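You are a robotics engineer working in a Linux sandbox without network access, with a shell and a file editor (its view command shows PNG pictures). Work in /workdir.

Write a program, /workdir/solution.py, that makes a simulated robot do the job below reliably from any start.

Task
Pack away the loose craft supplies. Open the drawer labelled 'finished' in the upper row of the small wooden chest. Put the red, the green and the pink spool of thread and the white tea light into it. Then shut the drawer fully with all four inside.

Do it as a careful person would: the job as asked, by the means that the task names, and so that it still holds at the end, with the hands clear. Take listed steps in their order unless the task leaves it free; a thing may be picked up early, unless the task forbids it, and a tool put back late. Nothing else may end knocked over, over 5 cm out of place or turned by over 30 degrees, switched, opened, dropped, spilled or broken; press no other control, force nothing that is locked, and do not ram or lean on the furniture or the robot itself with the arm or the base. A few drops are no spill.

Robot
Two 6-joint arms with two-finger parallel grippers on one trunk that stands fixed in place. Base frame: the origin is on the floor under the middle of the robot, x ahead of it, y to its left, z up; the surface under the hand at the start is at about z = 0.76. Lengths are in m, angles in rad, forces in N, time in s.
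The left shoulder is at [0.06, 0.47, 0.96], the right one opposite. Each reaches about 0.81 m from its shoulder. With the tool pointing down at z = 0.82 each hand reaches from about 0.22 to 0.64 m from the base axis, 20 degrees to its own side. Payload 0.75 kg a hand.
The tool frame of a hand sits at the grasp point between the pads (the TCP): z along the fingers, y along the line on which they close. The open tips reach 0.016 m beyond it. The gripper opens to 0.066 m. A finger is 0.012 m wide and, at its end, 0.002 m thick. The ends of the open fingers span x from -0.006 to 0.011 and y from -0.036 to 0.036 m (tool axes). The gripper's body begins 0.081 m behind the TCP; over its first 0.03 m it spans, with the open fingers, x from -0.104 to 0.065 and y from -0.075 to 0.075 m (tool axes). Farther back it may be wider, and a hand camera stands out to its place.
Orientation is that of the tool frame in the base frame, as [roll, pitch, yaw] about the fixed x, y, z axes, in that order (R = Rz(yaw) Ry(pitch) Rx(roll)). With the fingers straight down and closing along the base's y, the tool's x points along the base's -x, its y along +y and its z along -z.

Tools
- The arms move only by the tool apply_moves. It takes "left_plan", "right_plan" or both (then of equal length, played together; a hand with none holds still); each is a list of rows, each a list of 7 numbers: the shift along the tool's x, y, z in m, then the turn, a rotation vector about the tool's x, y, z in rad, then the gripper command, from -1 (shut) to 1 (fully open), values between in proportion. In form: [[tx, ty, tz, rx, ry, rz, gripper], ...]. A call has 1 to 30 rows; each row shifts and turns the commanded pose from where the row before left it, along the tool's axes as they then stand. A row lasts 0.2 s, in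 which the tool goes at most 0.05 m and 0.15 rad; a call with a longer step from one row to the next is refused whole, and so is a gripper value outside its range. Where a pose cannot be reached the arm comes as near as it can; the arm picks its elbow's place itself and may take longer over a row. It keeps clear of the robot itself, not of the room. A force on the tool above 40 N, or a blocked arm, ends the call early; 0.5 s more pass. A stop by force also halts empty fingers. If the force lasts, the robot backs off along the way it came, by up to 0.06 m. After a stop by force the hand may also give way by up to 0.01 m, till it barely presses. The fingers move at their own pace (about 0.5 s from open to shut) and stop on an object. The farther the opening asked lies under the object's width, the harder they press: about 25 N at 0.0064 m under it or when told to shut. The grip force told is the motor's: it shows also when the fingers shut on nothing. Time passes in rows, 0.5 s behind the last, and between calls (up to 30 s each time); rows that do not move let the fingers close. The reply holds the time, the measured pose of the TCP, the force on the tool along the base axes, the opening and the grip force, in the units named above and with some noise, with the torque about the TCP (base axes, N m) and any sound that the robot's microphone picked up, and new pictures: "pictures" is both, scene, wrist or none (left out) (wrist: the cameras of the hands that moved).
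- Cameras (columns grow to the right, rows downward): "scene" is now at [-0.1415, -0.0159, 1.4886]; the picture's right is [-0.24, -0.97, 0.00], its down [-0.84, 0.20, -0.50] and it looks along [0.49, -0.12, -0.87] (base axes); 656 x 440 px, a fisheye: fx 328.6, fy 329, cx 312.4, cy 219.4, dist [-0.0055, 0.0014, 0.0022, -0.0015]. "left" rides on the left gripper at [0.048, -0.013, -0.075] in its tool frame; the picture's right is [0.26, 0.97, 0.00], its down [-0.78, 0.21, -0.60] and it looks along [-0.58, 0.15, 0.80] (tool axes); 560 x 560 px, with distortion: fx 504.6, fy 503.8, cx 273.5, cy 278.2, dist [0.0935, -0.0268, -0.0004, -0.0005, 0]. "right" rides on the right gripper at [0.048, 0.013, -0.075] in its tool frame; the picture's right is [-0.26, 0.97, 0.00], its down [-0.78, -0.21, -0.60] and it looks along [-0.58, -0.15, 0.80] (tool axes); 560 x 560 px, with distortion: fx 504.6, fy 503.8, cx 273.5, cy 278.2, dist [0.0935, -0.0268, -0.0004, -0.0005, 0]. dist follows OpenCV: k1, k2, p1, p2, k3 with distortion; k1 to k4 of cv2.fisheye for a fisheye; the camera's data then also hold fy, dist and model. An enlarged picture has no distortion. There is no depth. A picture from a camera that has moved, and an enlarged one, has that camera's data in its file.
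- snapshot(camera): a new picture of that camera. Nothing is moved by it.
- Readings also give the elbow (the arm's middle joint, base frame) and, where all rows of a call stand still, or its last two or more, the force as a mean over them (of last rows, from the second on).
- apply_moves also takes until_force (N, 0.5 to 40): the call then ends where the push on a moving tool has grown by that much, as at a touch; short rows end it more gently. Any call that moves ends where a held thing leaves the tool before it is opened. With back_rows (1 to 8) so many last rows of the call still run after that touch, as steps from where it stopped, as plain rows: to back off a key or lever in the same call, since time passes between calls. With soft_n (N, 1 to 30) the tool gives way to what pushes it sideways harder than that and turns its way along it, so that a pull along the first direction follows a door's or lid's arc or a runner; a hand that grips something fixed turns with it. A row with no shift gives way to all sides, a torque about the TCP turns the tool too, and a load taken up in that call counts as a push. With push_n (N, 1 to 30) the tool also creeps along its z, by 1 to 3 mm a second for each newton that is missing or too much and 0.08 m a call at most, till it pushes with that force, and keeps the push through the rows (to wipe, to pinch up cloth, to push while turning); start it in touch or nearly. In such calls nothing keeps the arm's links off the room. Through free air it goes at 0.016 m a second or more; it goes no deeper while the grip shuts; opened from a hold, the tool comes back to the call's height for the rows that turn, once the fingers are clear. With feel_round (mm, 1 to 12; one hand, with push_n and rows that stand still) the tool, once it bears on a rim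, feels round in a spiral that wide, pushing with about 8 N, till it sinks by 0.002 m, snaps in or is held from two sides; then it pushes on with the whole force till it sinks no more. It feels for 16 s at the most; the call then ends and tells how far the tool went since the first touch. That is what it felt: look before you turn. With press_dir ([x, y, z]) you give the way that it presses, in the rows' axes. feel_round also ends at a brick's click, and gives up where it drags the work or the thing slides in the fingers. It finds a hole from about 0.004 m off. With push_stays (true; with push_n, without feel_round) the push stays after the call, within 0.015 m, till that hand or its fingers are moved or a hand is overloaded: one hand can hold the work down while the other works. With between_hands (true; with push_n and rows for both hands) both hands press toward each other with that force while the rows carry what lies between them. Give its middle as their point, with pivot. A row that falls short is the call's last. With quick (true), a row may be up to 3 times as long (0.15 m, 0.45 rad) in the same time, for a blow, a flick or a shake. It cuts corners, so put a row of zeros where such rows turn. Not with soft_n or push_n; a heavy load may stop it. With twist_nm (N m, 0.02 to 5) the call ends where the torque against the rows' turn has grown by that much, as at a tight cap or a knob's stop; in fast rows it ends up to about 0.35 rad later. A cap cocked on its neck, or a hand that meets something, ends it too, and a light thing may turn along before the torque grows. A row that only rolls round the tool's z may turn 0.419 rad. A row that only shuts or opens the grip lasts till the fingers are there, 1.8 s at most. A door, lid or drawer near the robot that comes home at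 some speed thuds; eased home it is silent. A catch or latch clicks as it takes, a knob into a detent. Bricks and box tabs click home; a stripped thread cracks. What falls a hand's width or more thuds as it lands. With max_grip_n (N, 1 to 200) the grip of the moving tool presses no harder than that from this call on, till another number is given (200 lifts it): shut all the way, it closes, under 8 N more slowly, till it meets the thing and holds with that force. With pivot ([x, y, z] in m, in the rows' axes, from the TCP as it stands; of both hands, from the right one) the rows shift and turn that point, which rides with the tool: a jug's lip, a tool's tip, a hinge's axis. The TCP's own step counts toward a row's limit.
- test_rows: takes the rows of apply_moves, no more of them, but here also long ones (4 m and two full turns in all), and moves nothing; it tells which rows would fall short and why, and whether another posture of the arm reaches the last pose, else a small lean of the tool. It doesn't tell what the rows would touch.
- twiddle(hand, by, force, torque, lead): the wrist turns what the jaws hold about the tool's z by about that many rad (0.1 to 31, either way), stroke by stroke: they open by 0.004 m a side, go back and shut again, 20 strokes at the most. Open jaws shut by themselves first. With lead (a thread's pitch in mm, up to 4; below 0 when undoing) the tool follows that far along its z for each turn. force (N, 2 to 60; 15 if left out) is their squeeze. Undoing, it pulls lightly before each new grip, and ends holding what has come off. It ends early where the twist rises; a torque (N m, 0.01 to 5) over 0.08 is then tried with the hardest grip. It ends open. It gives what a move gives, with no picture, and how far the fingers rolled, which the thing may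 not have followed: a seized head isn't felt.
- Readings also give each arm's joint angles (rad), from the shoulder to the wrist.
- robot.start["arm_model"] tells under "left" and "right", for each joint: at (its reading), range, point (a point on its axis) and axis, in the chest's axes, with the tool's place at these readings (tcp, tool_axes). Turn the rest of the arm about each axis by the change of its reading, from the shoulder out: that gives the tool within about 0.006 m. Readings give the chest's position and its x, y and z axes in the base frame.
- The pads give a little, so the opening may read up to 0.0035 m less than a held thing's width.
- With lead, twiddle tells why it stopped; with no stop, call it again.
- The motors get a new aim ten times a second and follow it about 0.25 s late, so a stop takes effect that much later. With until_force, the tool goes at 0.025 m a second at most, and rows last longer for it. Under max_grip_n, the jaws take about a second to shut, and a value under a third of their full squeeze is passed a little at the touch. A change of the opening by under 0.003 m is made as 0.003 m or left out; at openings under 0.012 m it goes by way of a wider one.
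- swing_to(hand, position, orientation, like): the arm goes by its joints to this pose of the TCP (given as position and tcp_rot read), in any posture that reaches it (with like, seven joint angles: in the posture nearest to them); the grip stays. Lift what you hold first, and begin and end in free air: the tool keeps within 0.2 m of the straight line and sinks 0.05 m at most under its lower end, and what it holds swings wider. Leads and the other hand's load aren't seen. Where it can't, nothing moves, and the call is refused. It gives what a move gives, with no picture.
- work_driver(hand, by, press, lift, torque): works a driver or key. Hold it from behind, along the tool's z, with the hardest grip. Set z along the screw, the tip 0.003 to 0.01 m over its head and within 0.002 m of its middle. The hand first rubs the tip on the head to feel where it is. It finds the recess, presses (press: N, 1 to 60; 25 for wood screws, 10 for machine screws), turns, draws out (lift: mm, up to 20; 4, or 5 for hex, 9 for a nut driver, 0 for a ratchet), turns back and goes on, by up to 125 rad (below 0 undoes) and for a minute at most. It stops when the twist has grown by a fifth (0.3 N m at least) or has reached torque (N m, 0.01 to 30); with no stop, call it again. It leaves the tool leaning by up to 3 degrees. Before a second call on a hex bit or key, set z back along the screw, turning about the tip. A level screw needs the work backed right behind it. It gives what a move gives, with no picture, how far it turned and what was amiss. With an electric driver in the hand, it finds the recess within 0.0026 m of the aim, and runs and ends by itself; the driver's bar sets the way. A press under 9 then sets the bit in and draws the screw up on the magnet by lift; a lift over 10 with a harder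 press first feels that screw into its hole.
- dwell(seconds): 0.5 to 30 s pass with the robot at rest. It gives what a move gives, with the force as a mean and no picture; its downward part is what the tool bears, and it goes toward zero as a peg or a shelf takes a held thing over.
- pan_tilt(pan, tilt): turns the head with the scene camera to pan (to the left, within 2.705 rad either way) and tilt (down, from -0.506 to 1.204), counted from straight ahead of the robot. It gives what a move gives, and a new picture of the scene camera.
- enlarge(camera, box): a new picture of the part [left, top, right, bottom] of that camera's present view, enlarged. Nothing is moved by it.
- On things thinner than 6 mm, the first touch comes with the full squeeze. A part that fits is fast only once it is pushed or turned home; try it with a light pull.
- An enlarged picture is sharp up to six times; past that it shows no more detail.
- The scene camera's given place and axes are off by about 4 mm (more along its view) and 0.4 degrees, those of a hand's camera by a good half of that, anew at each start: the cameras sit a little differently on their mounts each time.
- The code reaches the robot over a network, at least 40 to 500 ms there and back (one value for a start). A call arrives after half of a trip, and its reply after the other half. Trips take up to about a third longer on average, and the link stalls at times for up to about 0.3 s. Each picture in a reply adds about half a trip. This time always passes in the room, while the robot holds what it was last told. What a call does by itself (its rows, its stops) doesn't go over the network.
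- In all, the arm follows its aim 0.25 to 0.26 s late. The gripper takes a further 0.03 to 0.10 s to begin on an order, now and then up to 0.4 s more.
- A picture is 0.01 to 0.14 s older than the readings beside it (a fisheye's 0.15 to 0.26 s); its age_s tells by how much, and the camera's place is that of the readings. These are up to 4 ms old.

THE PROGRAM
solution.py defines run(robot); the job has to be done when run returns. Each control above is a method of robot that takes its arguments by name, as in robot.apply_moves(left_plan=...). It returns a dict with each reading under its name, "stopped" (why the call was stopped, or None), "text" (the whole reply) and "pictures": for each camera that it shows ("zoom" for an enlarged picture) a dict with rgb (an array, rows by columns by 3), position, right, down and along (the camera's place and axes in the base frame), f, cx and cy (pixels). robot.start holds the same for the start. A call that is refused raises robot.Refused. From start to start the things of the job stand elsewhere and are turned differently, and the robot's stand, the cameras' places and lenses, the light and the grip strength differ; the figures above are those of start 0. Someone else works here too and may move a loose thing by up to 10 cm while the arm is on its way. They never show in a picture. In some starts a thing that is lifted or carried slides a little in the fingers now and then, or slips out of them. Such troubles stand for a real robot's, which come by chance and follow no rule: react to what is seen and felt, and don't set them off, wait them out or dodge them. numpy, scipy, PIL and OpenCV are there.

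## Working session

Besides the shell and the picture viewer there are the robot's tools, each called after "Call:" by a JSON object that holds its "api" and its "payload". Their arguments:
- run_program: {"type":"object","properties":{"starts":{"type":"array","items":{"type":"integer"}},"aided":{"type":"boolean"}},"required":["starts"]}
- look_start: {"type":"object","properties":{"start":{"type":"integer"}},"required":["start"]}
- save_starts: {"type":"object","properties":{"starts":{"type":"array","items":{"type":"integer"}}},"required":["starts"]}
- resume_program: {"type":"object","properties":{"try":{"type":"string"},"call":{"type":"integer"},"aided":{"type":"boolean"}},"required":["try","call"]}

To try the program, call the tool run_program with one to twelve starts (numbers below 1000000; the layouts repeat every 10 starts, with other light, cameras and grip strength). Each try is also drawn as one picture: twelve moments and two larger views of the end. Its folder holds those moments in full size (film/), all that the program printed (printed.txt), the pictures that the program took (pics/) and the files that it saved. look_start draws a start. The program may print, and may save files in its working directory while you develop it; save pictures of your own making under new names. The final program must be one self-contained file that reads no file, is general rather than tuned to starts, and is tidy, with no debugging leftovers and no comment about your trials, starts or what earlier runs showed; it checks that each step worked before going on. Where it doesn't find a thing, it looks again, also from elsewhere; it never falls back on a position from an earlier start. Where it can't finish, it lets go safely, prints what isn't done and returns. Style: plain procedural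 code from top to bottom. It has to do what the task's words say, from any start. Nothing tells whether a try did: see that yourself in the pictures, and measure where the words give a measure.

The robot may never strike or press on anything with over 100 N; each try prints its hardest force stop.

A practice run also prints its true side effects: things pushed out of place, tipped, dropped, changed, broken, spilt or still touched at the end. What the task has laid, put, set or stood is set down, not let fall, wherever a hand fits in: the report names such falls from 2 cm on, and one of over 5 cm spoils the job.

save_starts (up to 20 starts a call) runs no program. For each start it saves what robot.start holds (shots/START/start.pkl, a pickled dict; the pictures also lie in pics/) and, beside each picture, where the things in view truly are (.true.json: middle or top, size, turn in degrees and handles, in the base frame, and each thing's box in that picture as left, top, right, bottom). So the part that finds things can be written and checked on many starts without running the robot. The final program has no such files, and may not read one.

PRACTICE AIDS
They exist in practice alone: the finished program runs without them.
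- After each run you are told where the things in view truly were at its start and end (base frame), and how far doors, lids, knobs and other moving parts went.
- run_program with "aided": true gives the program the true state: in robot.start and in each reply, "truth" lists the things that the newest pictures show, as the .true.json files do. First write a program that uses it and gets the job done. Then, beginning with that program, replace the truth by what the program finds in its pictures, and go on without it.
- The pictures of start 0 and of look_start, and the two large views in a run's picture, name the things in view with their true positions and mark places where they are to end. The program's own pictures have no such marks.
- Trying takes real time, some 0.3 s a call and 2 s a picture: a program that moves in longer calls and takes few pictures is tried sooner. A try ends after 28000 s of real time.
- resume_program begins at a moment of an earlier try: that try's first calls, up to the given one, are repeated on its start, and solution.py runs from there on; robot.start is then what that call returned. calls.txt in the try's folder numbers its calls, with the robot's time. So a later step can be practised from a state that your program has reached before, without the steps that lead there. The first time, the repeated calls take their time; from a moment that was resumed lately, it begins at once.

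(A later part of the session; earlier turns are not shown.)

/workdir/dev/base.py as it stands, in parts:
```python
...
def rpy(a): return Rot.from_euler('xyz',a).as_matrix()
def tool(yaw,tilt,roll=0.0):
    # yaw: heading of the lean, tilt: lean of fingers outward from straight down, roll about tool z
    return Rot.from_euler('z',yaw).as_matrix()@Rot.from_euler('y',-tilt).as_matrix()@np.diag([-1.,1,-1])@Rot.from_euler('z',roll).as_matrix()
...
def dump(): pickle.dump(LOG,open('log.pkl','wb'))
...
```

Call:
{"api": "save_starts", "payload": {"starts": [120,121,122,123,124,125,126,127,128,129,130,131,132,133,134,135,136,137,138,139]}}

```text
shots/120: start.pkl, pics/000_scene.true.json, pics/000_right.true.json, pics/000_left.true.json
shots/121: start.pkl, pics/000_scene.true.json, pics/000_right.true.json, pics/000_left.true.json
shots/122: start.pkl, pics/000_scene.true.json, pics/000_right.true.json, pics/000_left.true.json
shots/123: start.pkl, pics/000_scene.true.json, pics/000_right.true.json, pics/000_left.true.json
shots/124: start.pkl, pics/000_scene.true.json, pics/000_right.true.json, pics/000_left.true.json
shots/125: start.pkl, pics/000_scene.true.json, pics/000_right.true.json, pics/000_left.true.json
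shots/126: start.pkl, pics/000_scene.true.json, pics/000_right.true.json, pics/000_left.true.json
shots/127: start.pkl, pics/000_scene.true.json, pics/000_right.true.json, pics/000_left.true.json
shots/128: start.pkl, pics/000_scene.true.json, pics/000_right.true.json, pics/000_left.true.json
shots/129: start.pkl, pics/000_scene.true.json, pics/000_right.true.json, pics/000_left.true.json
shots/130: start.pkl, pics/000_scene.true.json, pics/000_right.true.json, pics/000_left.true.json
shots/131: start.pkl, pics/000_scene.true.json, pics/000_right.true.json, pics/000_left.true.json
shots/132: start.pkl, pics/000_scene.true.json, pics/000_right.true.json, pics/000_left.true.json
shots/133: start.pkl, pics/000_scene.true.json, pics/000_right.true.json, pics/000_left.true.json
shots/134: start.pkl, pics/000_scene.true.json, pics/000_right.true.json, pics/000_left.true.json
shots/135: start.pkl, pics/000_scene.true.json, pics/000_right.true.json, pics/000_left.true.json
shots/136: start.pkl, pics/000_scene.true.json, pics/000_right.true.json, pics/000_left.true.json
shots/137: start.pkl, pics/000_scene.true.json, pics/000_right.true.json, pics/000_left.true.json
shots/138: start.pkl, pics/000_scene.true.json, pics/000_right.true.json, pics/000_left.true.json
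shots/139: start.pkl, pics/000_scene.true.json, pics/000_right.true.json, pics/000_left.true.json
```

```bash
cd /workdir; python3 - <<'EOF'
exec(open('dev/base.py').read())
S=list(range(20))+list(range(100,140)); A={k:[] for k in('scene','left','right')}
for s in S:
    o=pickle.load(open(f'shots/{s}/start.pkl','rb'))
    for k,c in o['pictures'].items():
        im=c['rgb'].astype(float); m=im.reshape(-1,3).mean(0)
        A[k].append((s,m.mean(),(im[...,0]>250).mean(),m[0]/m[1],m[2]/m[1],np.median(np.abs(cv2.Laplacian(im[...,1],-1))),c['rgb']))
rows=[]
for k,v in A.items():
    pick=[]
    for j,nm in ((1,'mean'),(2,'clip'),(3,'r/g'),(4,'b/g'),(5,'noise')):
        w=sorted(v,key=lambda x:x[j]); print(k,nm,[(x[0],round(float(x[j]),2)) for x in w[:2]+w[-4:]])
        if j!=2: pick+= [w[0],w[-1]]
    rows.append(np.hstack([cv2.resize(x[6][...,::-1],(200,200 if k!='scene' else 134),interpolation=cv2.INTER_AREA) for x in pick]))
cv2.imwrite('view/b.png',np.vstack(rows))
EOF
```

```text
scene mean [(125, 85.61), (7, 94.5), (15, 128.52), (6, 129.43), (16, 135.45), (121, 136.75)]
scene clip [(3, 0.0), (7, 0.0), (129, 0.01), (0, 0.01), (116, 0.01), (121, 0.01)]
scene r/g [(107, 1.06), (110, 1.06), (119, 1.2), (0, 1.22), (118, 1.22), (2, 1.23)]
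scene b/g [(118, 0.76), (2, 0.77), (111, 0.85), (121, 0.85), (107, 0.86), (110, 0.88)]
scene noise [(3, 2.0), (6, 2.0), (101, 6.0), (107, 6.0), (116, 6.0), (138, 6.0)]
left mean [(6, 89.91), (119, 95.97), (1, 131.52), (134, 133.02), (138, 133.61), (117, 137.87)]
left clip [(2, 0.0), (4, 0.0), (5, 0.01), (138, 0.01), (134, 0.01), (117, 0.05)]
left r/g [(115, 1.16), (9, 1.16), (121, 1.27), (3, 1.28), (127, 1.32), (125, 1.34)]
left b/g [(127, 0.68), (125, 0.69), (1, 0.76), (19, 0.77), (107, 0.78), (9, 0.81)]
left noise [(2, 2.0), (5, 2.0), (125, 5.0), (128, 5.0), (138, 5.0), (122, 6.0)]
right mean [(14, 106.56), (113, 108.22), (16, 141.03), (122, 145.13), (8, 146.79), (104, 155.67)]
right clip [(0, 0.0), (2, 0.0), (16, 0.07), (122, 0.1), (8, 0.16), (104, 0.25)]
right r/g [(120, 1.0), (15, 1.13), (106, 1.23), (133, 1.23), (112, 1.24), (130, 1.27)]
right b/g [(130, 0.73), (3, 0.74), (122, 0.8), (115, 0.81), (102, 0.82), (120, 0.85)]
right noise [(11, 2.0), (103, 2.0), (10, 6.0), (14, 6.0), (136, 6.0), (120, 7.0)]
```

View /workdir/view/b.png

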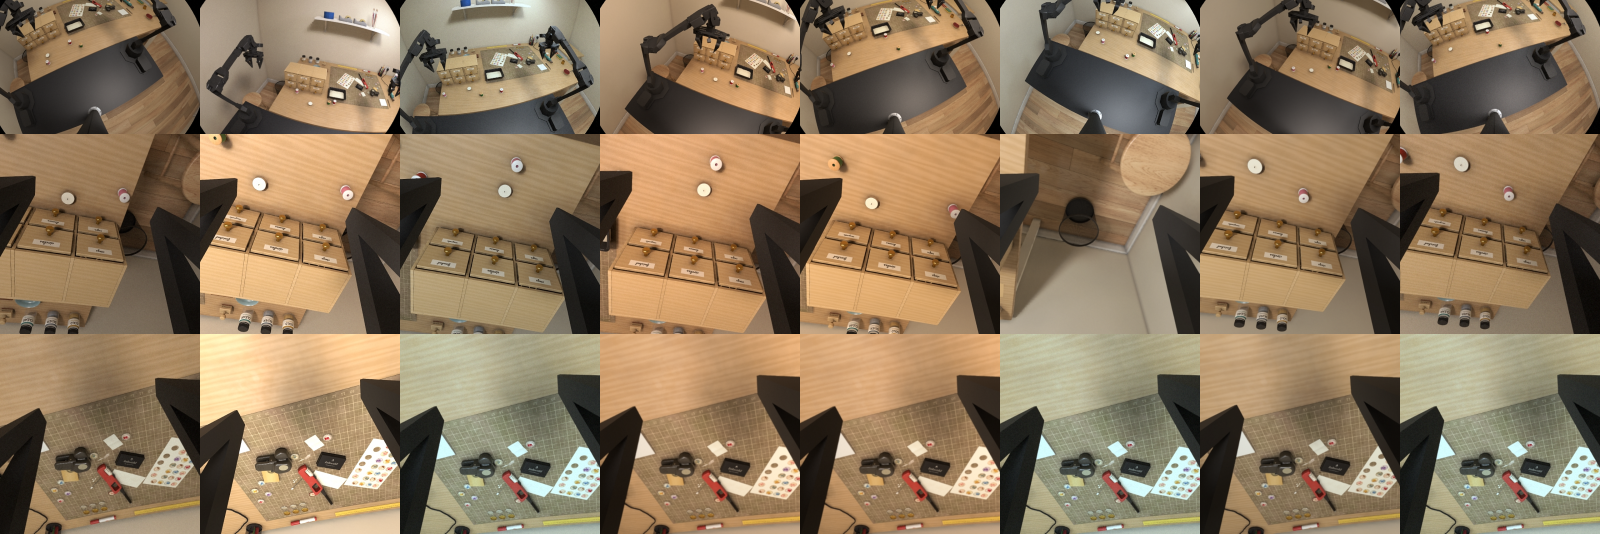

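```bash
cd /workdir; cat > dev/clear.py <<'EOF'
exec(open('dev/base.py').read())
def shell(z0,z1,f,step=0.004):
    out=[]
    for z in np.linspace(z0,z1,max(2,int(abs(z1-z0)/step)+1)):
        x0,x1,y0,y1=f(z); xs=np.linspace(x0,x1,max(2,int((x1-x0)/step)+1)); ys=np.linspace(y0,y1,max(2,int((y1-y0)/step)+1))
        for x in xs:
            for y in ys:
                if x in(x0,x1) or y in(y0,y1) or z==z0: out.append((x,y,z))
    return np.array(out)
def hand(gap,side=1):
    w=lambda z:min(0.028,0.006+0.32*(0.016-z)); t=lambda z:min(0.028,0.002+0.43*(0.016-z))
    f=shell(0.016,-0.06,lambda z:(-w(z),w(z),gap/2,gap/2+t(z)))
    b=shell(-0.06,-0.075,lambda z:(-0.02,0.02,gap/2,gap/2+0.026),0.006)
    return np.vstack([f,f*[1,-1,1],b,b*[1,-1,1],shell(-0.075,-0.105,lambda z:(-.022,.022,-.075,.075),.006),
      shell(-0.071,-0.094,lambda z:(.038,.062,-.013*side-.01,-.013*side+.01),.005),shell(-0.08,-0.088,lambda z:(.022,.038,-.015,0),.005),shell(-0.092,-0.135,lambda z:(-.115,-.063,-.022,.022),.008),shell(-0.083,-0.13,lambda z:(-.04,0.01,-.015,.015),.008)])
def boxes(s):
    B=[(.546-s,.554-s,-.058,.058,.868,.950),(.554-s,.56,.052,.057,.866,.923),(.554-s,.56,-.057,-.052,.866,.923),(.554,.724,-.068,.324,.952,.96),(.554,.724,-.068,-.06,.76,.96),(.554,.724,.06,.324,.76,.96),(.546,.56,.07,.32,.77,.95),(.522,.546,.118,.138,.885,.905)]
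    B=np.array(B); return (B[:,0::2]+B[:,1::2])/2,(B[:,1::2]-B[:,0::2])/2
def clear(P,C,H):
    d=np.abs(P[:,None]-C)-H
    return (np.linalg.norm(np.maximum(d,0),axis=2)+np.minimum(d.max(2),0)).min(0)
def reach(p,R,yd): return np.linalg.norm(p+[0,yd,0]-0.2*R[:,2]-[0.06,0.47,0.96])
if __name__=='__main__':
    from scipy.optimize import minimize
    C,H=boxes(0.118)
    for name,gap,hs in(('tea',0.044,(0.022,0.027,0.032)),('spool',0.034,(0.043,0.048))):
        pts=hand(gap)
        for yd in(0.006,0.056,0.106):
            for h in hs:
                for lean in(0,1):
                    best=[]
                    for yaw0 in(0,-0.7,-1.5):
                        def pose(x): return np.array([x[0]*.1,x[1]*.1,0.871+h]),tool(x[2],x[3])@Rot.from_euler('x',np.clip(x[4],-.2,.2)*lean).as_matrix()
                        def f(x):
                            p,R=pose(x); return -clear(p+pts@R.T,C,H).min()+2*max(0,reach(p,R,yd)-0.597)+max(0,abs(x[1]*.1)-0.03)+max(0,abs(x[0]*.1-.5)-.04)
                        s=minimize(f,[5.0,0,yaw0,0.3,0],method='Nelder-Mead',options=dict(initial_simplex=np.array([5.0,0,yaw0,0.3,0])+np.vstack([np.zeros(5),np.eye(5)*.1]),maxfev=400))
                        best.append(f"{-s.fun*1000:.1f}mm@({s.x[0]*.1:.3f},{s.x[1]*.1:.3f}) y{np.degrees(s.x[2]):.0f} t{np.degrees(s.x[3]):.0f} l{np.degrees(np.clip(s.x[4],-.2,.2)*lean):.0f}")
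                    print(name,yd,h,' | '.join(best))
                    if name=='spool': break
EOF
time python3 dev/clear.py
```

```text
tea 0.006 0.022 2.6mm@(0.487,0.000) y0 t22 l0 | -3.2mm@(0.500,0.000) y-37 t17 l0 | -2.9mm@(0.495,-0.007) y-81 t21 l-0
tea 0.006 0.022 2.6mm@(0.488,-0.006) y2 t23 l7 | -1.2mm@(0.507,0.003) y-45 t17 l1 | 5.9mm@(0.498,0.015) y-88 t13 l-5
tea 0.006 0.027 2.9mm@(0.486,0.003) y-0 t20 l0 | -1.1mm@(0.500,0.010) y-47 t15 l0 | 4.2mm@(0.490,0.018) y-91 t16 l0
tea 0.006 0.027 6.7mm@(0.487,-0.008) y6 t11 l11 | -1.0mm@(0.501,0.003) y-47 t17 l5 | 6.8mm@(0.499,0.012) y-86 t16 l-3
tea 0.006 0.032 4.5mm@(0.492,0.001) y-5 t21 l0 | 2.0mm@(0.504,0.000) y-46 t18 l0 | 7.7mm@(0.494,0.015) y-90 t18 l-0
tea 0.006 0.032 8.3mm@(0.488,-0.005) y1 t16 l7 | 4.0mm@(0.497,-0.009) y-23 t17 l6 | 8.9mm@(0.499,0.005) y-92 t22 l-5
tea 0.056 0.022 7.5mm@(0.473,-0.000) y-0 t2 l0 | 4.0mm@(0.498,-0.003) y-37 t7 l0 | 7.6mm@(0.494,0.023) y-90 t1 l-0
tea 0.056 0.022 6.2mm@(0.511,-0.005) y4 t7 l7 | -1.1mm@(0.508,0.003) y-44 t15 l2 | 8.9mm@(0.500,0.016) y-90 t4 l-5
tea 0.056 0.027 9.3mm@(0.475,-0.000) y-0 t2 l0 | 6.2mm@(0.502,-0.005) y-38 t9 l0 | 9.0mm@(0.495,0.006) y-90 t8 l0
tea 0.056 0.027 8.3mm@(0.505,-0.001) y4 t9 l2 | 6.4mm@(0.503,-0.003) y-37 t9 l-2 | 9.0mm@(0.498,0.011) y-91 t14 l-3
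tea 0.056 0.032 11.1mm@(0.479,-0.000) y-1 t4 l0 | 7.8mm@(0.505,-0.005) y-34 t13 l0 | 9.0mm@(0.495,0.009) y-90 t15 l0
tea 0.056 0.032 11.1mm@(0.479,0.001) y2 t4 l-0 | 7.6mm@(0.506,-0.005) y-33 t13 l1 | 9.0mm@(0.496,0.008) y-90 t18 l-1
tea 0.106 0.022 7.6mm@(0.517,0.000) y0 t1 l0 | 4.4mm@(0.497,-0.003) y-37 t5 l0 | 8.0mm@(0.495,0.011) y-90 t-0 l0
tea 0.106 0.022 6.6mm@(0.524,-0.001) y3 t7 l2 | -1.1mm@(0.508,0.003) y-44 t15 l2 | 8.9mm@(0.500,0.016) y-90 t4 l-5
tea 0.106 0.027 9.6mm@(0.501,-0.000) y-0 t0 l0 | 6.4mm@(0.500,-0.002) y-35 t5 l0 | 9.0mm@(0.495,0.006) y-90 t7 l0
tea 0.106 0.027 9.4mm@(0.483,-0.003) y0 t-0 l3 | -1.1mm@(0.506,0.006) y-45 t13 l4 | 9.0mm@(0.498,0.011) y-91 t14 l-3
tea 0.106 0.032 11.5mm@(0.511,-0.000) y0 t-0 l0 | 7.8mm@(0.505,-0.005) y-34 t13 l0 | 9.0mm@(0.495,0.009) y-90 t15 l0
tea 0.106 0.032 11.4mm@(0.515,-0.002) y1 t1 l3 | 7.6mm@(0.506,-0.005) y-33 t13 l1 | 9.0mm@(0.496,0.008) y-90 t18 l-1
spool 0.006 0.043 11.7mm@(0.496,0.004) y-3 t22 l0 | 10.6mm@(0.508,0.000) y-37 t19 l0 | 14.0mm@(0.495,0.009) y-90 t23 l-0
spool 0.006 0.048 14.6mm@(0.496,0.005) y-0 t24 l0 | 14.1mm@(0.509,-0.001) y-34 t20 l-0 | 14.1mm@(0.495,0.014) y-90 t21 l-0
spool 0.056 0.043 19.6mm@(0.486,-0.000) y-0 t7 l0 | 16.7mm@(0.501,-0.003) y-26 t9 l-0 | 14.0mm@(0.495,-0.013) y-90 t23 l0
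spool 0.056 0.048 21.5mm@(0.489,-0.001) y-3 t8 l-0 | 21.3mm@(0.497,-0.001) y-4 t10 l0 | 14.1mm@(0.495,0.007) y-90 t23 l0
spool 0.106 0.043 20.5mm@(0.507,-0.000) y0 t-0 l0 | 20.4mm@(0.486,0.000) y0 t1 l-0 | 14.0mm@(0.495,-0.013) y-90 t23 l0
spool 0.106 0.048 22.4mm@(0.501,0.000) y0 t0 l0 | 21.9mm@(0.476,-0.000) y0 t-5 l-0 | 14.1mm@(0.495,0.007) y-90 t23 l0
real	0m41.042s
user	0m33.533s
sys	0m7.601s
```

```bash
cd /workdir; cat > /tmp/a.py <<'EOF'
import sys,itertools
__name__='x'
exec(open('dev/clear.py').read())
C,H=boxes(0.118)
yd=float(sys.argv[1])
# per-object table: best hand clearance for each floor cell, over hand orientations
xs=np.arange(0.456,0.545,0.004); ys=np.arange(-0.036,0.0361,0.004)
from scipy.ndimage import map_coordinates
g=0.002; X,Y,Z=np.arange(.3,.7,g),np.arange(-.2,.2,g),np.arange(.86,1.1,g)
F=np.full((len(X),len(Y),len(Z)),1.,np.float32)
for c,h in zip(C,H):
    dx,dy,dz=(np.abs(X-c[0])-h[0])[:,None,None],(np.abs(Y-c[1])-h[1])[None,:,None],(np.abs(Z-c[2])-h[2])[None,None]
    F=np.minimum(F,np.sqrt(np.maximum(dx,0)**2+np.maximum(dy,0)**2+np.maximum(dz,0)**2)+np.minimum(np.maximum(np.maximum(dx,dy),dz),0))
for name,gap,h in(('tea',0.043,0.018),('spool',0.033,0.037)):
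    pts=hand(gap)[::2]-[0,0,0.008]; T=np.full((len(xs),len(ys)),-9.); A={}
    for yaw in np.radians([15,0,-15,-30,-45,-60,-75,-90,-105]):
        for t in np.radians([0,8,14,20,26,32]):
            R=tool(yaw,t); Q=pts@R.T
            for i,x in enumerate(xs):
                for j,y in enumerate(ys):
                    p=np.array([x,y,.871+h])
                    if reach(p-0.008*R[:,2],R,yd)>0.598: continue
                    c=map_coordinates(F,((Q+p-[.3,-.2,.86])/g).T,order=1,mode='nearest').min()*1000
                    if c>T[i,j]: T[i,j]=c; A[i,j]=(round(np.degrees(yaw)),round(np.degrees(t)))
    print(name,yd); print('      '+''.join(f'{y*1000:9.0f}' for y in ys[::2]))
    for i in range(0,len(xs),2): print(f'{xs[i]:.3f} '+''.join(f'{T[i,j]:3.0f}:{A[i,j][0]//15:2d}/{A[i,j][1]:<2d}' if T[i,j]>0 else '     .   ' for j in range(0,len(ys),2)))
EOF
python3 /tmp/a.py 0.006 > /tmp/o1 & python3 /tmp/a.py 0.056 > /tmp/o2; wait; cat /tmp/o1 /tmp/o2
```

```text
tea 0.006
            -36      -28      -20      -12       -4        4       12       20       28       36
0.456      .        .        .        .        .        .        .        .        .        .   
0.464      .        .        .        .        .        .        .        .        .        .   
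0.472      .        .        .        .        .        .        .        .        .        .   
0.480      .        .        .        .        .        .        .        .        .     1: 0/8 
0.488      .        .        .        .        .     2: 0/20     .     2:-6/14     .     1: 0/14
0.496   2:-5/26  2:-5/26  2:-5/26  3:-5/20  3:-5/20  2:-5/20     .        .        .     1: 0/14
0.504      .        .        .     4:-4/20  3:-4/20     .        .        .        .     1: 0/14
0.512      .     2:-4/26  3:-4/26  3:-4/26     .        .        .        .        .        .   
0.520      .        .        .        .        .        .        .        .        .        .   
0.528      .        .        .        .        .        .        .        .        .     1: 0/20
0.536      .        .        .        .        .        .        .        .        .     1: 0/26
0.544      .        .        .        .        .        .        .        .        .     1: 0/32
spool 0.006
            -36      -28      -20      -12       -4        4       12       20       28       36
0.456      .        .        .        .        .        .        .        .        .        .   
0.464      .        .        .        .        .        .        .        .        .        .   
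0.472      .        .     1:-7/32  1:-7/32  1:-7/32  1:-7/32  1: 0/14  1: 0/14     .        .   
0.480      .        .        .     7:-7/32  7:-7/32  7:-7/26  6:-7/26  5: 0/14  2:-6/14     .   
0.488   7:-6/32  7:-6/32  8:-6/26  8:-6/26  8:-6/26  8:-6/20  8:-6/20  8:-6/20  5:-6/14     .   
0.496   7:-6/32  7:-6/32  7:-6/32 13:-6/26 13:-6/26 13:-6/26 13:-6/20  8:-6/20  2:-6/20     .   
0.504   3:-5/32  7:-5/32  9:-5/26  9:-5/26 10:-4/20 12:-1/20  7: 0/26  5:-6/20  2:-6/20     .   
0.512   3:-5/32  6:-4/32  6:-4/32  8:-4/32  8:-4/32 10:-2/20  7:-1/20  4: 0/26     .        .   
0.520      .     1:-3/26  4:-3/26  4:-3/26  4:-3/26  4:-3/26  5:-2/20  2: 0/26     .        .   
0.528      .     0:-3/32  0:-3/32  3:-2/26  3:-2/26  3:-2/26  3:-2/26  3: 0/26     .        .   
0.536      .        .     1:-2/32  1:-2/32  1:-2/32  1:-2/32  5:-1/26  2: 0/32     .        .   
0.544      .        .        .        .     3:-1/32  3:-1/32  2:-1/32  2: 0/32     .        .   
tea 0.056
            -36      -28      -20      -12       -4        4       12       20       28       36
0.456      .        .        .        .        .        .        .        .        .        .   
0.464      .        .        .        .     0: 0/0   0: 0/0      .        .        .     0: 0/0 
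0.472      .        .        .        .        .     7: 0/0      .        .        .     1: 0/0 
0.480   0: 0/14     .        .        .     7: 0/8   7: 0/8      .        .        .     1: 0/0 
0.488   0: 0/20  3:-6/14  3:-6/14  3:-6/14  7: 0/8   7: 0/8   3:-6/8   3:-6/0   3:-6/0   1: 0/0 
0.496   2:-5/26  4:-5/14  4:-6/14  4:-6/14  6:-2/8   8:-6/8   8:-6/8   6:-6/8      .     1: 0/0 
0.504      .        .     4:-4/20  4:-4/14  6:-2/8   4:-1/8   2:-6/8   2:-6/8      .     1: 0/8 
0.512      .     2:-4/26  3:-4/26  3:-4/26  1:-3/14  2:-2/8      .        .        .     1: 0/8 
0.520      .        .        .     0:-2/14  2:-1/14  5: 0/14  1: 1/20     .        .     1: 0/8 
0.528      .        .        .     1:-1/20  2: 0/20  2: 0/20  1: 1/20     .        .     1: 0/14
0.536      .        .        .     1:-1/20  2: 0/20  2: 0/20  1: 1/26     .        .     1: 0/20
0.544   0: 0/32     .        .        .     1: 0/26  2: 0/20  2: 1/32     .        .     1: 0/32
spool 0.056
            -36      -28      -20      -12       -4        4       12       20       28       36
0.456      .        .        .        .        .        .        .        .        .        .   
0.464      .        .        .        .        .     6: 0/0   6: 0/0   5: 0/0      .        .   
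0.472   1:-7/32  1:-7/32  1: 0/14  6: 0/8   6: 0/8   6: 0/8  13: 0/0   5: 0/0   0:-6/0   0:-6/0 
0.480   3:-7/26  7:-7/26  7:-7/26  7: 0/14 13: 0/8  13: 0/8  12: 0/8   6:-7/14  4:-6/0   3:-6/0 
0.488   8:-6/20 10:-7/26 12:-7/20 12:-7/20 14: 0/14 18: 0/8  12: 0/8  10:-6/8  10:-6/0   3:-6/0 
0.496   8:-6/20 13:-6/20 13:-6/20 13:-6/20 17: 0/14 18: 0/8  14:-6/8  14:-6/8   7:-6/8   3:-6/0 
0.504   5:-6/26  9:-5/26 10:-4/20 12:-2/14 19:-1/14 17: 0/14 12: 0/8   6:-5/14  6:-6/8   0:-6/8 
0.512   3:-5/32  6:-4/32  8:-3/20 11:-1/14 19:-1/14 17: 0/14 11: 1/14  5: 0/14     .        .   
0.520      .     1:-3/26  5:-2/20 11:-1/20 12:-1/14 12:-1/14 11: 1/20  5: 0/14     .        .   
0.528      .     0:-3/32  4:-1/20  9:-1/20 13: 0/20 13: 0/20  9: 1/20  5: 0/14     .        .   
0.536      .        .     5:-1/26  7: 0/26 10: 0/26 12: 0/20  9: 0/20  5: 0/20     .        .   
0.544      .        .     3:-1/32  7: 0/26  8: 0/26  8: 0/26  7: 0/26  4: 0/20     .        .   
```

```bash
cd /workdir
python3 - <<'EOF'
exec(open('dev/base.py').read())
W=np.zeros((900,1500,3),np.uint8)
for k,cams in enumerate((('zoom',),('left',),('right',))):
  H=np.zeros((900,500)); Csum=np.zeros((900,500,3))
  for s in (21,26,33,47,58):
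    L=pickle.load(open(f'runs/004_start{s}/log.pkl','rb'))
    for t,h,p,R,o in L:
        if t not in('thing','near','above','view'): continue
        for cam in cams:
            if cam not in o['pictures']: continue
            im=cv2.GaussianBlur(o['pictures'][cam]['rgb'].astype(np.float32),(0,0),1.5)+4
            lg=np.log(im); a=lg[...,0]-lg[...,1]; b=lg[...,2]-lg[...,1]
            w=(b<-0.22)&(b>-0.7)&(a>-0.05)&(a<0.5)&(im[...,1]>70)&(im[...,0]<250)
            a0,b0=np.median(a[w]),np.median(b[w])
            if t=='view' and h==cam and p[2]==0.95: print(s,cam,round(a0,2),round(b0,2),end=' | ')
            ok=im.max(2)>35
            u=np.clip(((a-a0+1.2)*160).astype(int),0,499)[ok]; v=np.clip(((b-b0+1.9)*330).astype(int),0,899)[ok]
            np.add.at(H,(v,u),1); np.add.at(Csum,(v,u),im[ok])
  col=Csum/np.maximum(Csum.max(2,keepdims=True),1)*255*np.clip(np.log1p(H)/5,0,1)[...,None]
  for x in np.arange(-1,1.9,.5): cv2.line(col,(int((x+1.2)*160),0),(int((x+1.2)*160),899),(90,90,90)); cv2.putText(col,f'{x:.1f}',(int((x+1.2)*160),12),0,.4,(255,255,255))
  for x in np.arange(-1.75,.8,.25): cv2.line(col,(0,int((x+1.9)*330)),(499,int((x+1.9)*330)),(90,90,90)); cv2.putText(col,f'{x:.2f}',(0,int((x+1.9)*330)),0,.4,(255,255,255))
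  W[:,500*k:500*k+500]=col[...,::-1]
cv2.imwrite('view/a.png',W)
EOF
```

```text
21 left 0.23 -0.32 | 26 left 0.23 -0.34 | 33 left 0.23 -0.36 | 47 left 0.21 -0.35 | 58 left 0.22 -0.34 | 21 right 0.28 -0.39 | 26 right 0.2 -0.33 | 33 right 0.19 -0.34 | 47 right 0.23 -0.36 | 58 right 0.2 -0.35 | 
```

View /workdir/view/a.png

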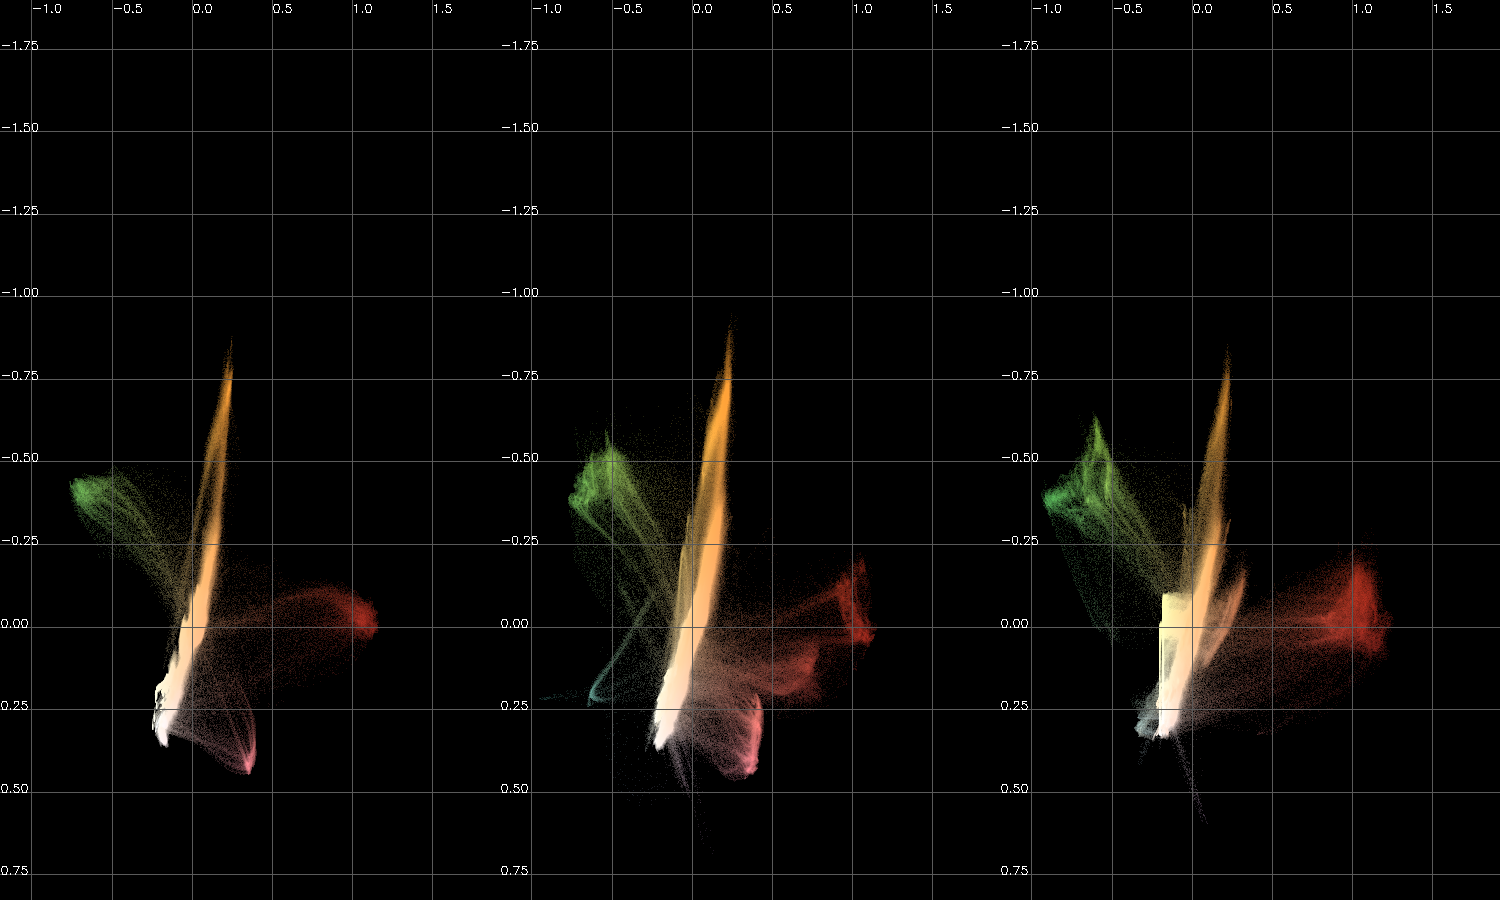

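```bash
cd /workdir; cat > dev/v0.py <<'EOF'
import cv2
import numpy as np
from scipy.spatial.transform import Rotation
UP=np.array([0.,0,1])
def unit(v): return v/np.maximum(np.linalg.norm(v,axis=-1,keepdims=True),1e-12)
def turn(v): return Rotation.from_rotvec(v).as_matrix()
def view_of(picture):
    rgb=cv2.GaussianBlur(picture['rgb'].astype(np.float32),(0,0),1.0)+4
    log=np.log(rgb); a=log[...,0]-log[...,1]; b=log[...,2]-log[...,1]
    wood=(b<-0.2)&(b>-0.7)&(a>-0.05)&(a<0.5)&(rgb[...,1]>70)&(rgb[...,0]<250)
    a=a-np.median(a[wood]); b=b-np.median(b[wood])
    return dict(position=np.array(picture['position']),axes=np.column_stack([picture['right'],picture['down'],picture['along']]),
        f=np.array([picture['f'],picture.get('fy',picture['f'])]),centre=np.array([picture['cx'],picture['cy']]),dist=np.array(picture.get('dist',np.zeros(5))),
        fisheye=picture.get('model')=='fisheye',white=b,red=a+0.45*b,blue=log[...,2],grey=log[...,1],rgb=picture['rgb'],hidden=np.zeros(a.shape,np.float32))
def proj(view,P):
    d=(P-view['position'])@view['axes']; k=view['dist']
    xy=d[...,:2]/np.maximum(d[...,2:],0.01); r2=np.sum(xy*xy,-1,keepdims=True)
    if view['fisheye']:
        r=np.sqrt(r2)+1e-12; t=np.arctan(r); xy=xy/r*t*(1+k[0]*t**2+k[1]*t**4+k[2]*t**6+k[3]*t**8)
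    else:
        r2=np.minimum(r2,1.5); xy=xy*(1+k[0]*r2+k[1]*r2*r2)
    return xy*view['f']+view['centre']
def sample(image,uv,outside=0.0):
    flat=uv.reshape(-1,uv.shape[-2],2).astype(np.float32)
    return cv2.remap(image,flat,None,cv2.INTER_LINEAR,borderMode=cv2.BORDER_CONSTANT,borderValue=outside).reshape(uv.shape[:-1])
def normals(loops):
    t=unit(np.roll(loops,-1,1)-np.roll(loops,1,1)); n=np.stack([t[...,1],-t[...,0]],-1)
    return n*np.sign(np.sum(n*(loops-loops.mean(1,keepdims=True)),axis=(1,2)))[:,None,None]
def fit_outline(view,feature,outline,use,sigma,spans,least,x=None):
    """outline(x)->(loops,N,2) pixels; use: +1 brighter inside,-1 darker,0 skip"""
    x=np.zeros(len(sigma)) if x is None else x/sigma; use=use.ravel()
    for span in spans:
        loops=outline(x*sigma); uv=loops.reshape(-1,2); n=normals(loops).reshape(-1,2)
        steps=np.arange(-span-1.5,span+1.6,0.5); line=uv[:,None]+n[:,None]*steps[:,None]
        profile=sample(feature,line)*use[:,None]; blocked=sample(view['hidden'],line,1.0)>0.01
        drop=(profile[:,:-6]-profile[:,6:])*~(blocked[:,:-6]|blocked[:,6:]); steps=steps[3:-3]
        best=np.argmax(drop*(1-0.4*(steps/span)**2),1); peak=drop[np.arange(len(uv)),best]
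        w=np.maximum(drop-0.6*peak[:,None],0)*(np.abs(steps-steps[best,None])<2.6)
        offset=(w@steps)/np.maximum(w.sum(1),1e-9)
        seen=(use!=0)&~blocked[:,len(steps)//2:len(steps)//2+7].any(1)
        good=seen&(peak>least)
        J=np.stack([np.sum((outline((x+0.01*e)*sigma).reshape(-1,2)-uv)*n,1)/0.01 for e in np.eye(len(x))],1)
        d=np.zeros(len(x))
        for scale in (span,span/2,span/4,span/4):
            w=good/(1+((offset-J@d)/max(scale,0.7))**2)**2/4
            info=J.T@(J*w[:,None])+np.eye(len(x)); d=np.linalg.solve(info,J.T@(w*offset)-x)
        x=x+d
    miss=np.abs(offset-J@d); hit=good&(miss<1.5)
    view['dbg']=(uv+n*offset[:,None],good,hit,outline(x*sigma))
    return x*sigma,hit.sum()/max(seen.sum(),1),hit.sum(),np.linalg.inv(info)*np.outer(sigma,sigma),(np.sqrt(np.mean(miss[hit]**2)) if hit.any() else 9)
N=32
def rect_loop(w,h):
    s=np.linspace(-1,1,12)[:-1]; t=np.linspace(-1,1,6)[:-1]
    y=np.r_[s,np.ones(5),-s,-np.ones(5)]; z=np.r_[-np.ones(11),t,np.ones(11),-t]
    return np.c_[np.zeros(N),y*w,z*h],1.0*(np.abs(y*z)<0.99)
G=dict(lw=0.030,lh=0.0088,lz=0.074,kx=-0.025,kz=0.039,rd=0.0053,rs=0.005,kt=0.001,lx=-0.0083)
def front_loops(eye,G=G):
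    """labels and knobs in chest frame, eye in chest frame"""
    cells=np.array([[0,c*0.128,r*0.096] for r in(0,1) for c in(-1,0,1)])
    rect,use=rect_loop(G['lw'],G['lh'])
    labels=cells[:,None]+rect+[G['lx'],0,G['lz']]
    c=cells+[G['kx'],0,G['kz']]; ray=unit(c-eye); e1=unit(np.cross(ray,UP)); e2=np.cross(ray,e1)
    a=np.linspace(0,2*np.pi,N,endpoint=False); n=e1[:,None]*np.cos(a)[:,None]+e2[:,None]*np.sin(a)[:,None]
    knobs=c[:,None]+G['rs']*n+G['rd']*unit(n*[0,1,1])+G['kt']*np.tanh(n*[8,0,0])
    return np.concatenate([labels,knobs]),np.vstack([np.tile(use,(6,1)),-np.ones((6,N))])
def moved(view,x,about):
    R=turn(x[:3]); return dict(view,axes=R@view['axes'],position=about+R@(view['position']-about)+x[3:6])
def front_score(view,loops,use,shifts):
    mid=loops.mean(1,keepdims=True); n=normals(loops); size=np.sqrt(np.sum((loops-mid)*n,2).min(1).clip(0)**2)[:,None,None]
    inner=(loops-n*size*0.4)[:,::2].reshape(-1,2); outer=(loops+n*size*0.5)[:,::2].reshape(-1,2); s=use[:,::2].ravel()
    a=inner+shifts[:,None]; b=outer+shifts[:,None]
    free=(sample(view['hidden'],a,1)+sample(view['hidden'],b,1))<0.01
    return np.sum(np.clip((sample(view['white'],a)-sample(view['white'],b))*s,-0.2,0.2)*free,1)
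def finger_mask(view,p,R,gap):
    for s in(1,-1):
        P=[(sx*min(0.028,0.006+0.32*d),s*(gap/2+t*min(0.028,0.002+0.43*d)),0.016-d) for d in(0,0.03,0.055) for sx in(1,-1) for t in(0,1)]
        cv2.fillConvexPoly(view['hidden'],cv2.convexHull(proj(view,p+np.array(P)@R.T).astype(np.int32)),1)
    view['hidden']=cv2.dilate(view['hidden'],np.ones((21,21)))
def pnp(view,origin,p):
    loops,use=front_loops(view['position']-origin); uv=proj(view,loops+origin)
    g=np.arange(-80,81,4.); shifts=np.stack(np.meshgrid(g,g),-1).reshape(-1,2)
    s=shifts[np.argmax(front_score(view,uv,use,shifts))]/view['f']
    rv=view['axes']@np.array([s[1],-s[0],0])
    x=np.r_[rv,np.cross(rv,p-view['position'])]
    out=lambda x:proj(moved(view,x,p),loops+origin)
    sig=np.array([.06]*3+[.012]*3)
    x=fit_outline(view,view['white'],out,use,sig,(14,10,6),0.05,x)[0]
    loops,use=front_loops(moved(view,x,p)['position']-origin)
    return fit_outline(view,view['blue'],out,use,sig,(4,3,3),0.06,x)
def draw(view):
    im=view['rgb'][...,::-1].copy(); f,good,hit,loops=view['dbg']
    im[view['hidden']>0]=im[view['hidden']>0]*0.7+[60,0,0]
    for q,g,h in zip(f,good,hit):
        if g: cv2.circle(im,tuple(np.int32(q*16)),24,(0,255,0) if h else (0,0,255),-1,cv2.LINE_AA,4)
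    return im
EOF
cat > /tmp/a.py <<'EOF'
exec(open('dev/base.py').read()); exec(open('dev/v0.py').read())
ims=[]; D=[]
for s in (21,26,33,47,58):
    L=pickle.load(open(f'runs/004_start{s}/log.pkl','rb'))
    K=[t for t in L[0][4]['truth'] if t['name']=='finished drawer'][0]['handles'][0]; origin=np.array([0.554,K[1]+0.128,0.76])
    for t,h,pc,Rc,o in L:
        if t not in('view','above','near'): continue
        v=view_of(o['pictures'][h]); p=np.array(o[h+'_position']); R=rpy(o[h+'_tcp_rot']); finger_mask(v,p,R,o[h+'_opening'])
        x,frac,n,cov,rms=pnp(v,origin,p)
        if t=='view' and s in(21,26): ims.append(cv2.resize(draw(v),(400,400),interpolation=cv2.INTER_AREA))
        if n>60 and frac>0.6: D.append((s,h,t,o[h+'_joint angles'],x,cov,p,R,v['position'],L[0][4]['arm_model'][h],pc,Rc))
        if s in(21,47): print(s,h,t,np.round(p,2),'rot',np.round(np.degrees(x[:3]),1),'pos',np.round(x[3:]*1000,1),f'{frac:.2f} {n} {rms:.2f}','sd',np.round(np.sqrt(np.diag(cov))[3:]*1000,1))
pickle.dump(D,open('/tmp/D.pkl','wb')); print(len(D))
cv2.imwrite('view/a.png',np.vstack([np.hstack(ims[i:i+4]) for i in (0,4,12)]))
EOF
time python3 /tmp/a.py
```

```text
21 left view [0.33 0.26 1.05] rot [-3.2  2.   4.4] pos [-4.8  1.6  1.2] 0.65 153 0.72 sd [2.  2.8 1.4]
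21 left view [0.36 0.2  0.96] rot [-3.4  1.7  5.9] pos [-2.2  0.7 -1.4] 0.64 140 0.73 sd [1.9 1.6 1.7]
21 left view [0.42 0.13 0.97] rot [-3.4  2.8  0.8] pos [ 4.2 11.4  2. ] 0.53 94 0.77 sd [1.2 1.7 0.8]
21 left view [0.4  0.11 0.93] rot [-4.5  2.3  0.2] pos [ 2.7 20.4 -3.9] 0.49 81 0.65 sd [1.2 1.7 1.3]
21 left view [0.36 0.27 0.9 ] rot [-3.8  2.8  5.2] pos [-0.3  8.4  2.1] 0.71 115 0.70 sd [0.9 2.4 2.1]
21 left view [0.36 0.06 0.9 ] rot [-3.2  3.   4.4] pos [-1.4  9.6 -1. ] 0.76 96 0.80 sd [1.2 2.9 2.5]
21 left above [0.44 0.25 0.9 ] rot [-4.8  1.5  0.3] pos [ 5.2 16.9 -1.8] 0.49 73 0.61 sd [0.9 0.9 1. ]
21 left near [0.48 0.24 0.84] rot [ 1.  -0.2  2.6] pos [ 2.  12.7  2.6] 0.41 17 0.70 sd [1.5 1.5 2.7]
21 left above [0.38 0.11 0.9 ] rot [-3.2  1.9  4.6] pos [-1.6  6.2 -0.8] 0.65 65 0.70 sd [2.2 5.1 2.7]
21 left near [0.39 0.09 0.83] rot [-3.   0.7  2.9] pos [ 2.6 10.2 -3.9] 0.56 30 0.59 sd [2.6 6.7 7. ]
21 right above [ 0.44 -0.17  0.91] rot [-0.7  0.3  4.3] pos [-12.2   7.4  -2.7] 0.50 14 0.42 sd [ 9.9 10.5  9.5]
21 right near [ 0.46 -0.16  0.84] rot [-0.8  0.9  4.3] pos [-13.6   8.7  -7.2] 0.67 10 0.35 sd [ 9.7 10.7  7.7]
21 right above [ 0.39 -0.12  0.9 ] rot [-1.2  0.8  4. ] pos [ 1.6 21.6 -8.4] 0.50 20 0.29 sd [6.  6.3 7.2]
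21 right near [ 0.43 -0.1   0.84] rot [-1.   1.3  4.6] pos [-10.9  15.5  -7.8] 0.36 9 0.21 sd [10.9  9.2  7.5]
21 right view [ 0.33 -0.1   0.99] rot [-0.3 -0.  -0.1] pos [-2.5  4.9 -3. ] 0.73 88 0.75 sd [5.9 4.1 3.5]
21 right view [ 0.36 -0.03  0.95] rot [-0.4  0.6  0.1] pos [-2.4  3.9  0.2] 0.73 175 0.76 sd [2.  1.2 1.5]
47 left view [0.33 0.26 1.06] rot [-2.2  1.2  1.4] pos [-3.4 -2.   3.2] 0.68 154 0.82 sd [2.5 2.2 1.5]
47 left view [0.36 0.19 0.96] rot [-2.2  1.4  2.5] pos [-0.6 -1.7  3.8] 0.65 125 0.75 sd [1.6 1.4 1.5]
47 left view [0.42 0.13 0.97] rot [-2.4  1.5  1.9] pos [ 0.  -0.6  3. ] 0.63 105 0.78 sd [1.2 1.1 0.9]
47 left view [0.4  0.11 0.93] rot [-2.4  1.5  1.3] pos [-2.2  6.8 -0. ] 0.67 101 0.76 sd [1.8 2.1 2. ]
47 left view [0.36 0.27 0.9 ] rot [-2.2  1.8  1.7] pos [-0.3  4.6  4.3] 0.72 148 0.75 sd [0.8 1.9 1.8]
47 left view [0.36 0.06 0.9 ] rot [-1.9  2.   1. ] pos [-1.6  6.6  0.9] 0.68 82 0.78 sd [1.8 4.2 3.4]
47 left above [0.35 0.03 0.92] rot [ 1.8 -0.1  2.8] pos [ 1.2 10.4 -0.5] 0.62 5 1.01 sd [10.9  9.  10.2]
47 left near [0.36 0.01 0.85] rot [0. 0. 0.] pos [0. 0. 0.] 0.00 0 9.00 sd [12. 12. 12.]
47 left above [0.38 0.36 0.91] rot [-2.4  0.9  3.3] pos [ 0.9 -1.6  4.6] 0.68 81 0.68 sd [2.  3.5 2.3]
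47 left near [0.4  0.35 0.85] rot [-2.8 -1.1  2.3] pos [-0.1  4.1 -0.1] 0.74 53 0.62 sd [2.1 4.4 3.8]
47 left above [0.39 0.13 0.88] rot [-2.   2.4  2.6] pos [-1.5  3.7  3.1] 0.70 119 0.76 sd [0.7 1.3 1.4]
47 left near [0.43 0.11 0.82] rot [-2.5  0.8  3.7] pos [-2.5  1.9 -0.2] 0.72 62 0.68 sd [0.9 1.7 4.2]
47 right above [ 0.34 -0.21  0.92] rot [-1.1 -0.6 -0.9] pos [-2.6  3.2 -0.3] 0.83 100 0.77 sd [5.4 3.9 5.9]
47 right near [ 0.35 -0.2   0.84] rot [-0.   0.5 -0. ] pos [-2.9  5.3 -0.5] 0.83 50 0.72 sd [7.5 4.4 7.6]
47 right view [ 0.33 -0.1   1.  ] rot [-0.9 -2.1 -2. ] pos [3.7 4.2 0.8] 0.72 87 0.64 sd [5.7 3.9 3.1]
47 right view [ 0.36 -0.03  0.95] rot [-0.1 -1.  -1.2] pos [-1.5  5.4  2.3] 0.76 182 0.77 sd [1.9 1.2 1.5]
54
real	0m6.058s
user	0m6.073s
sys	0m0.640s
```

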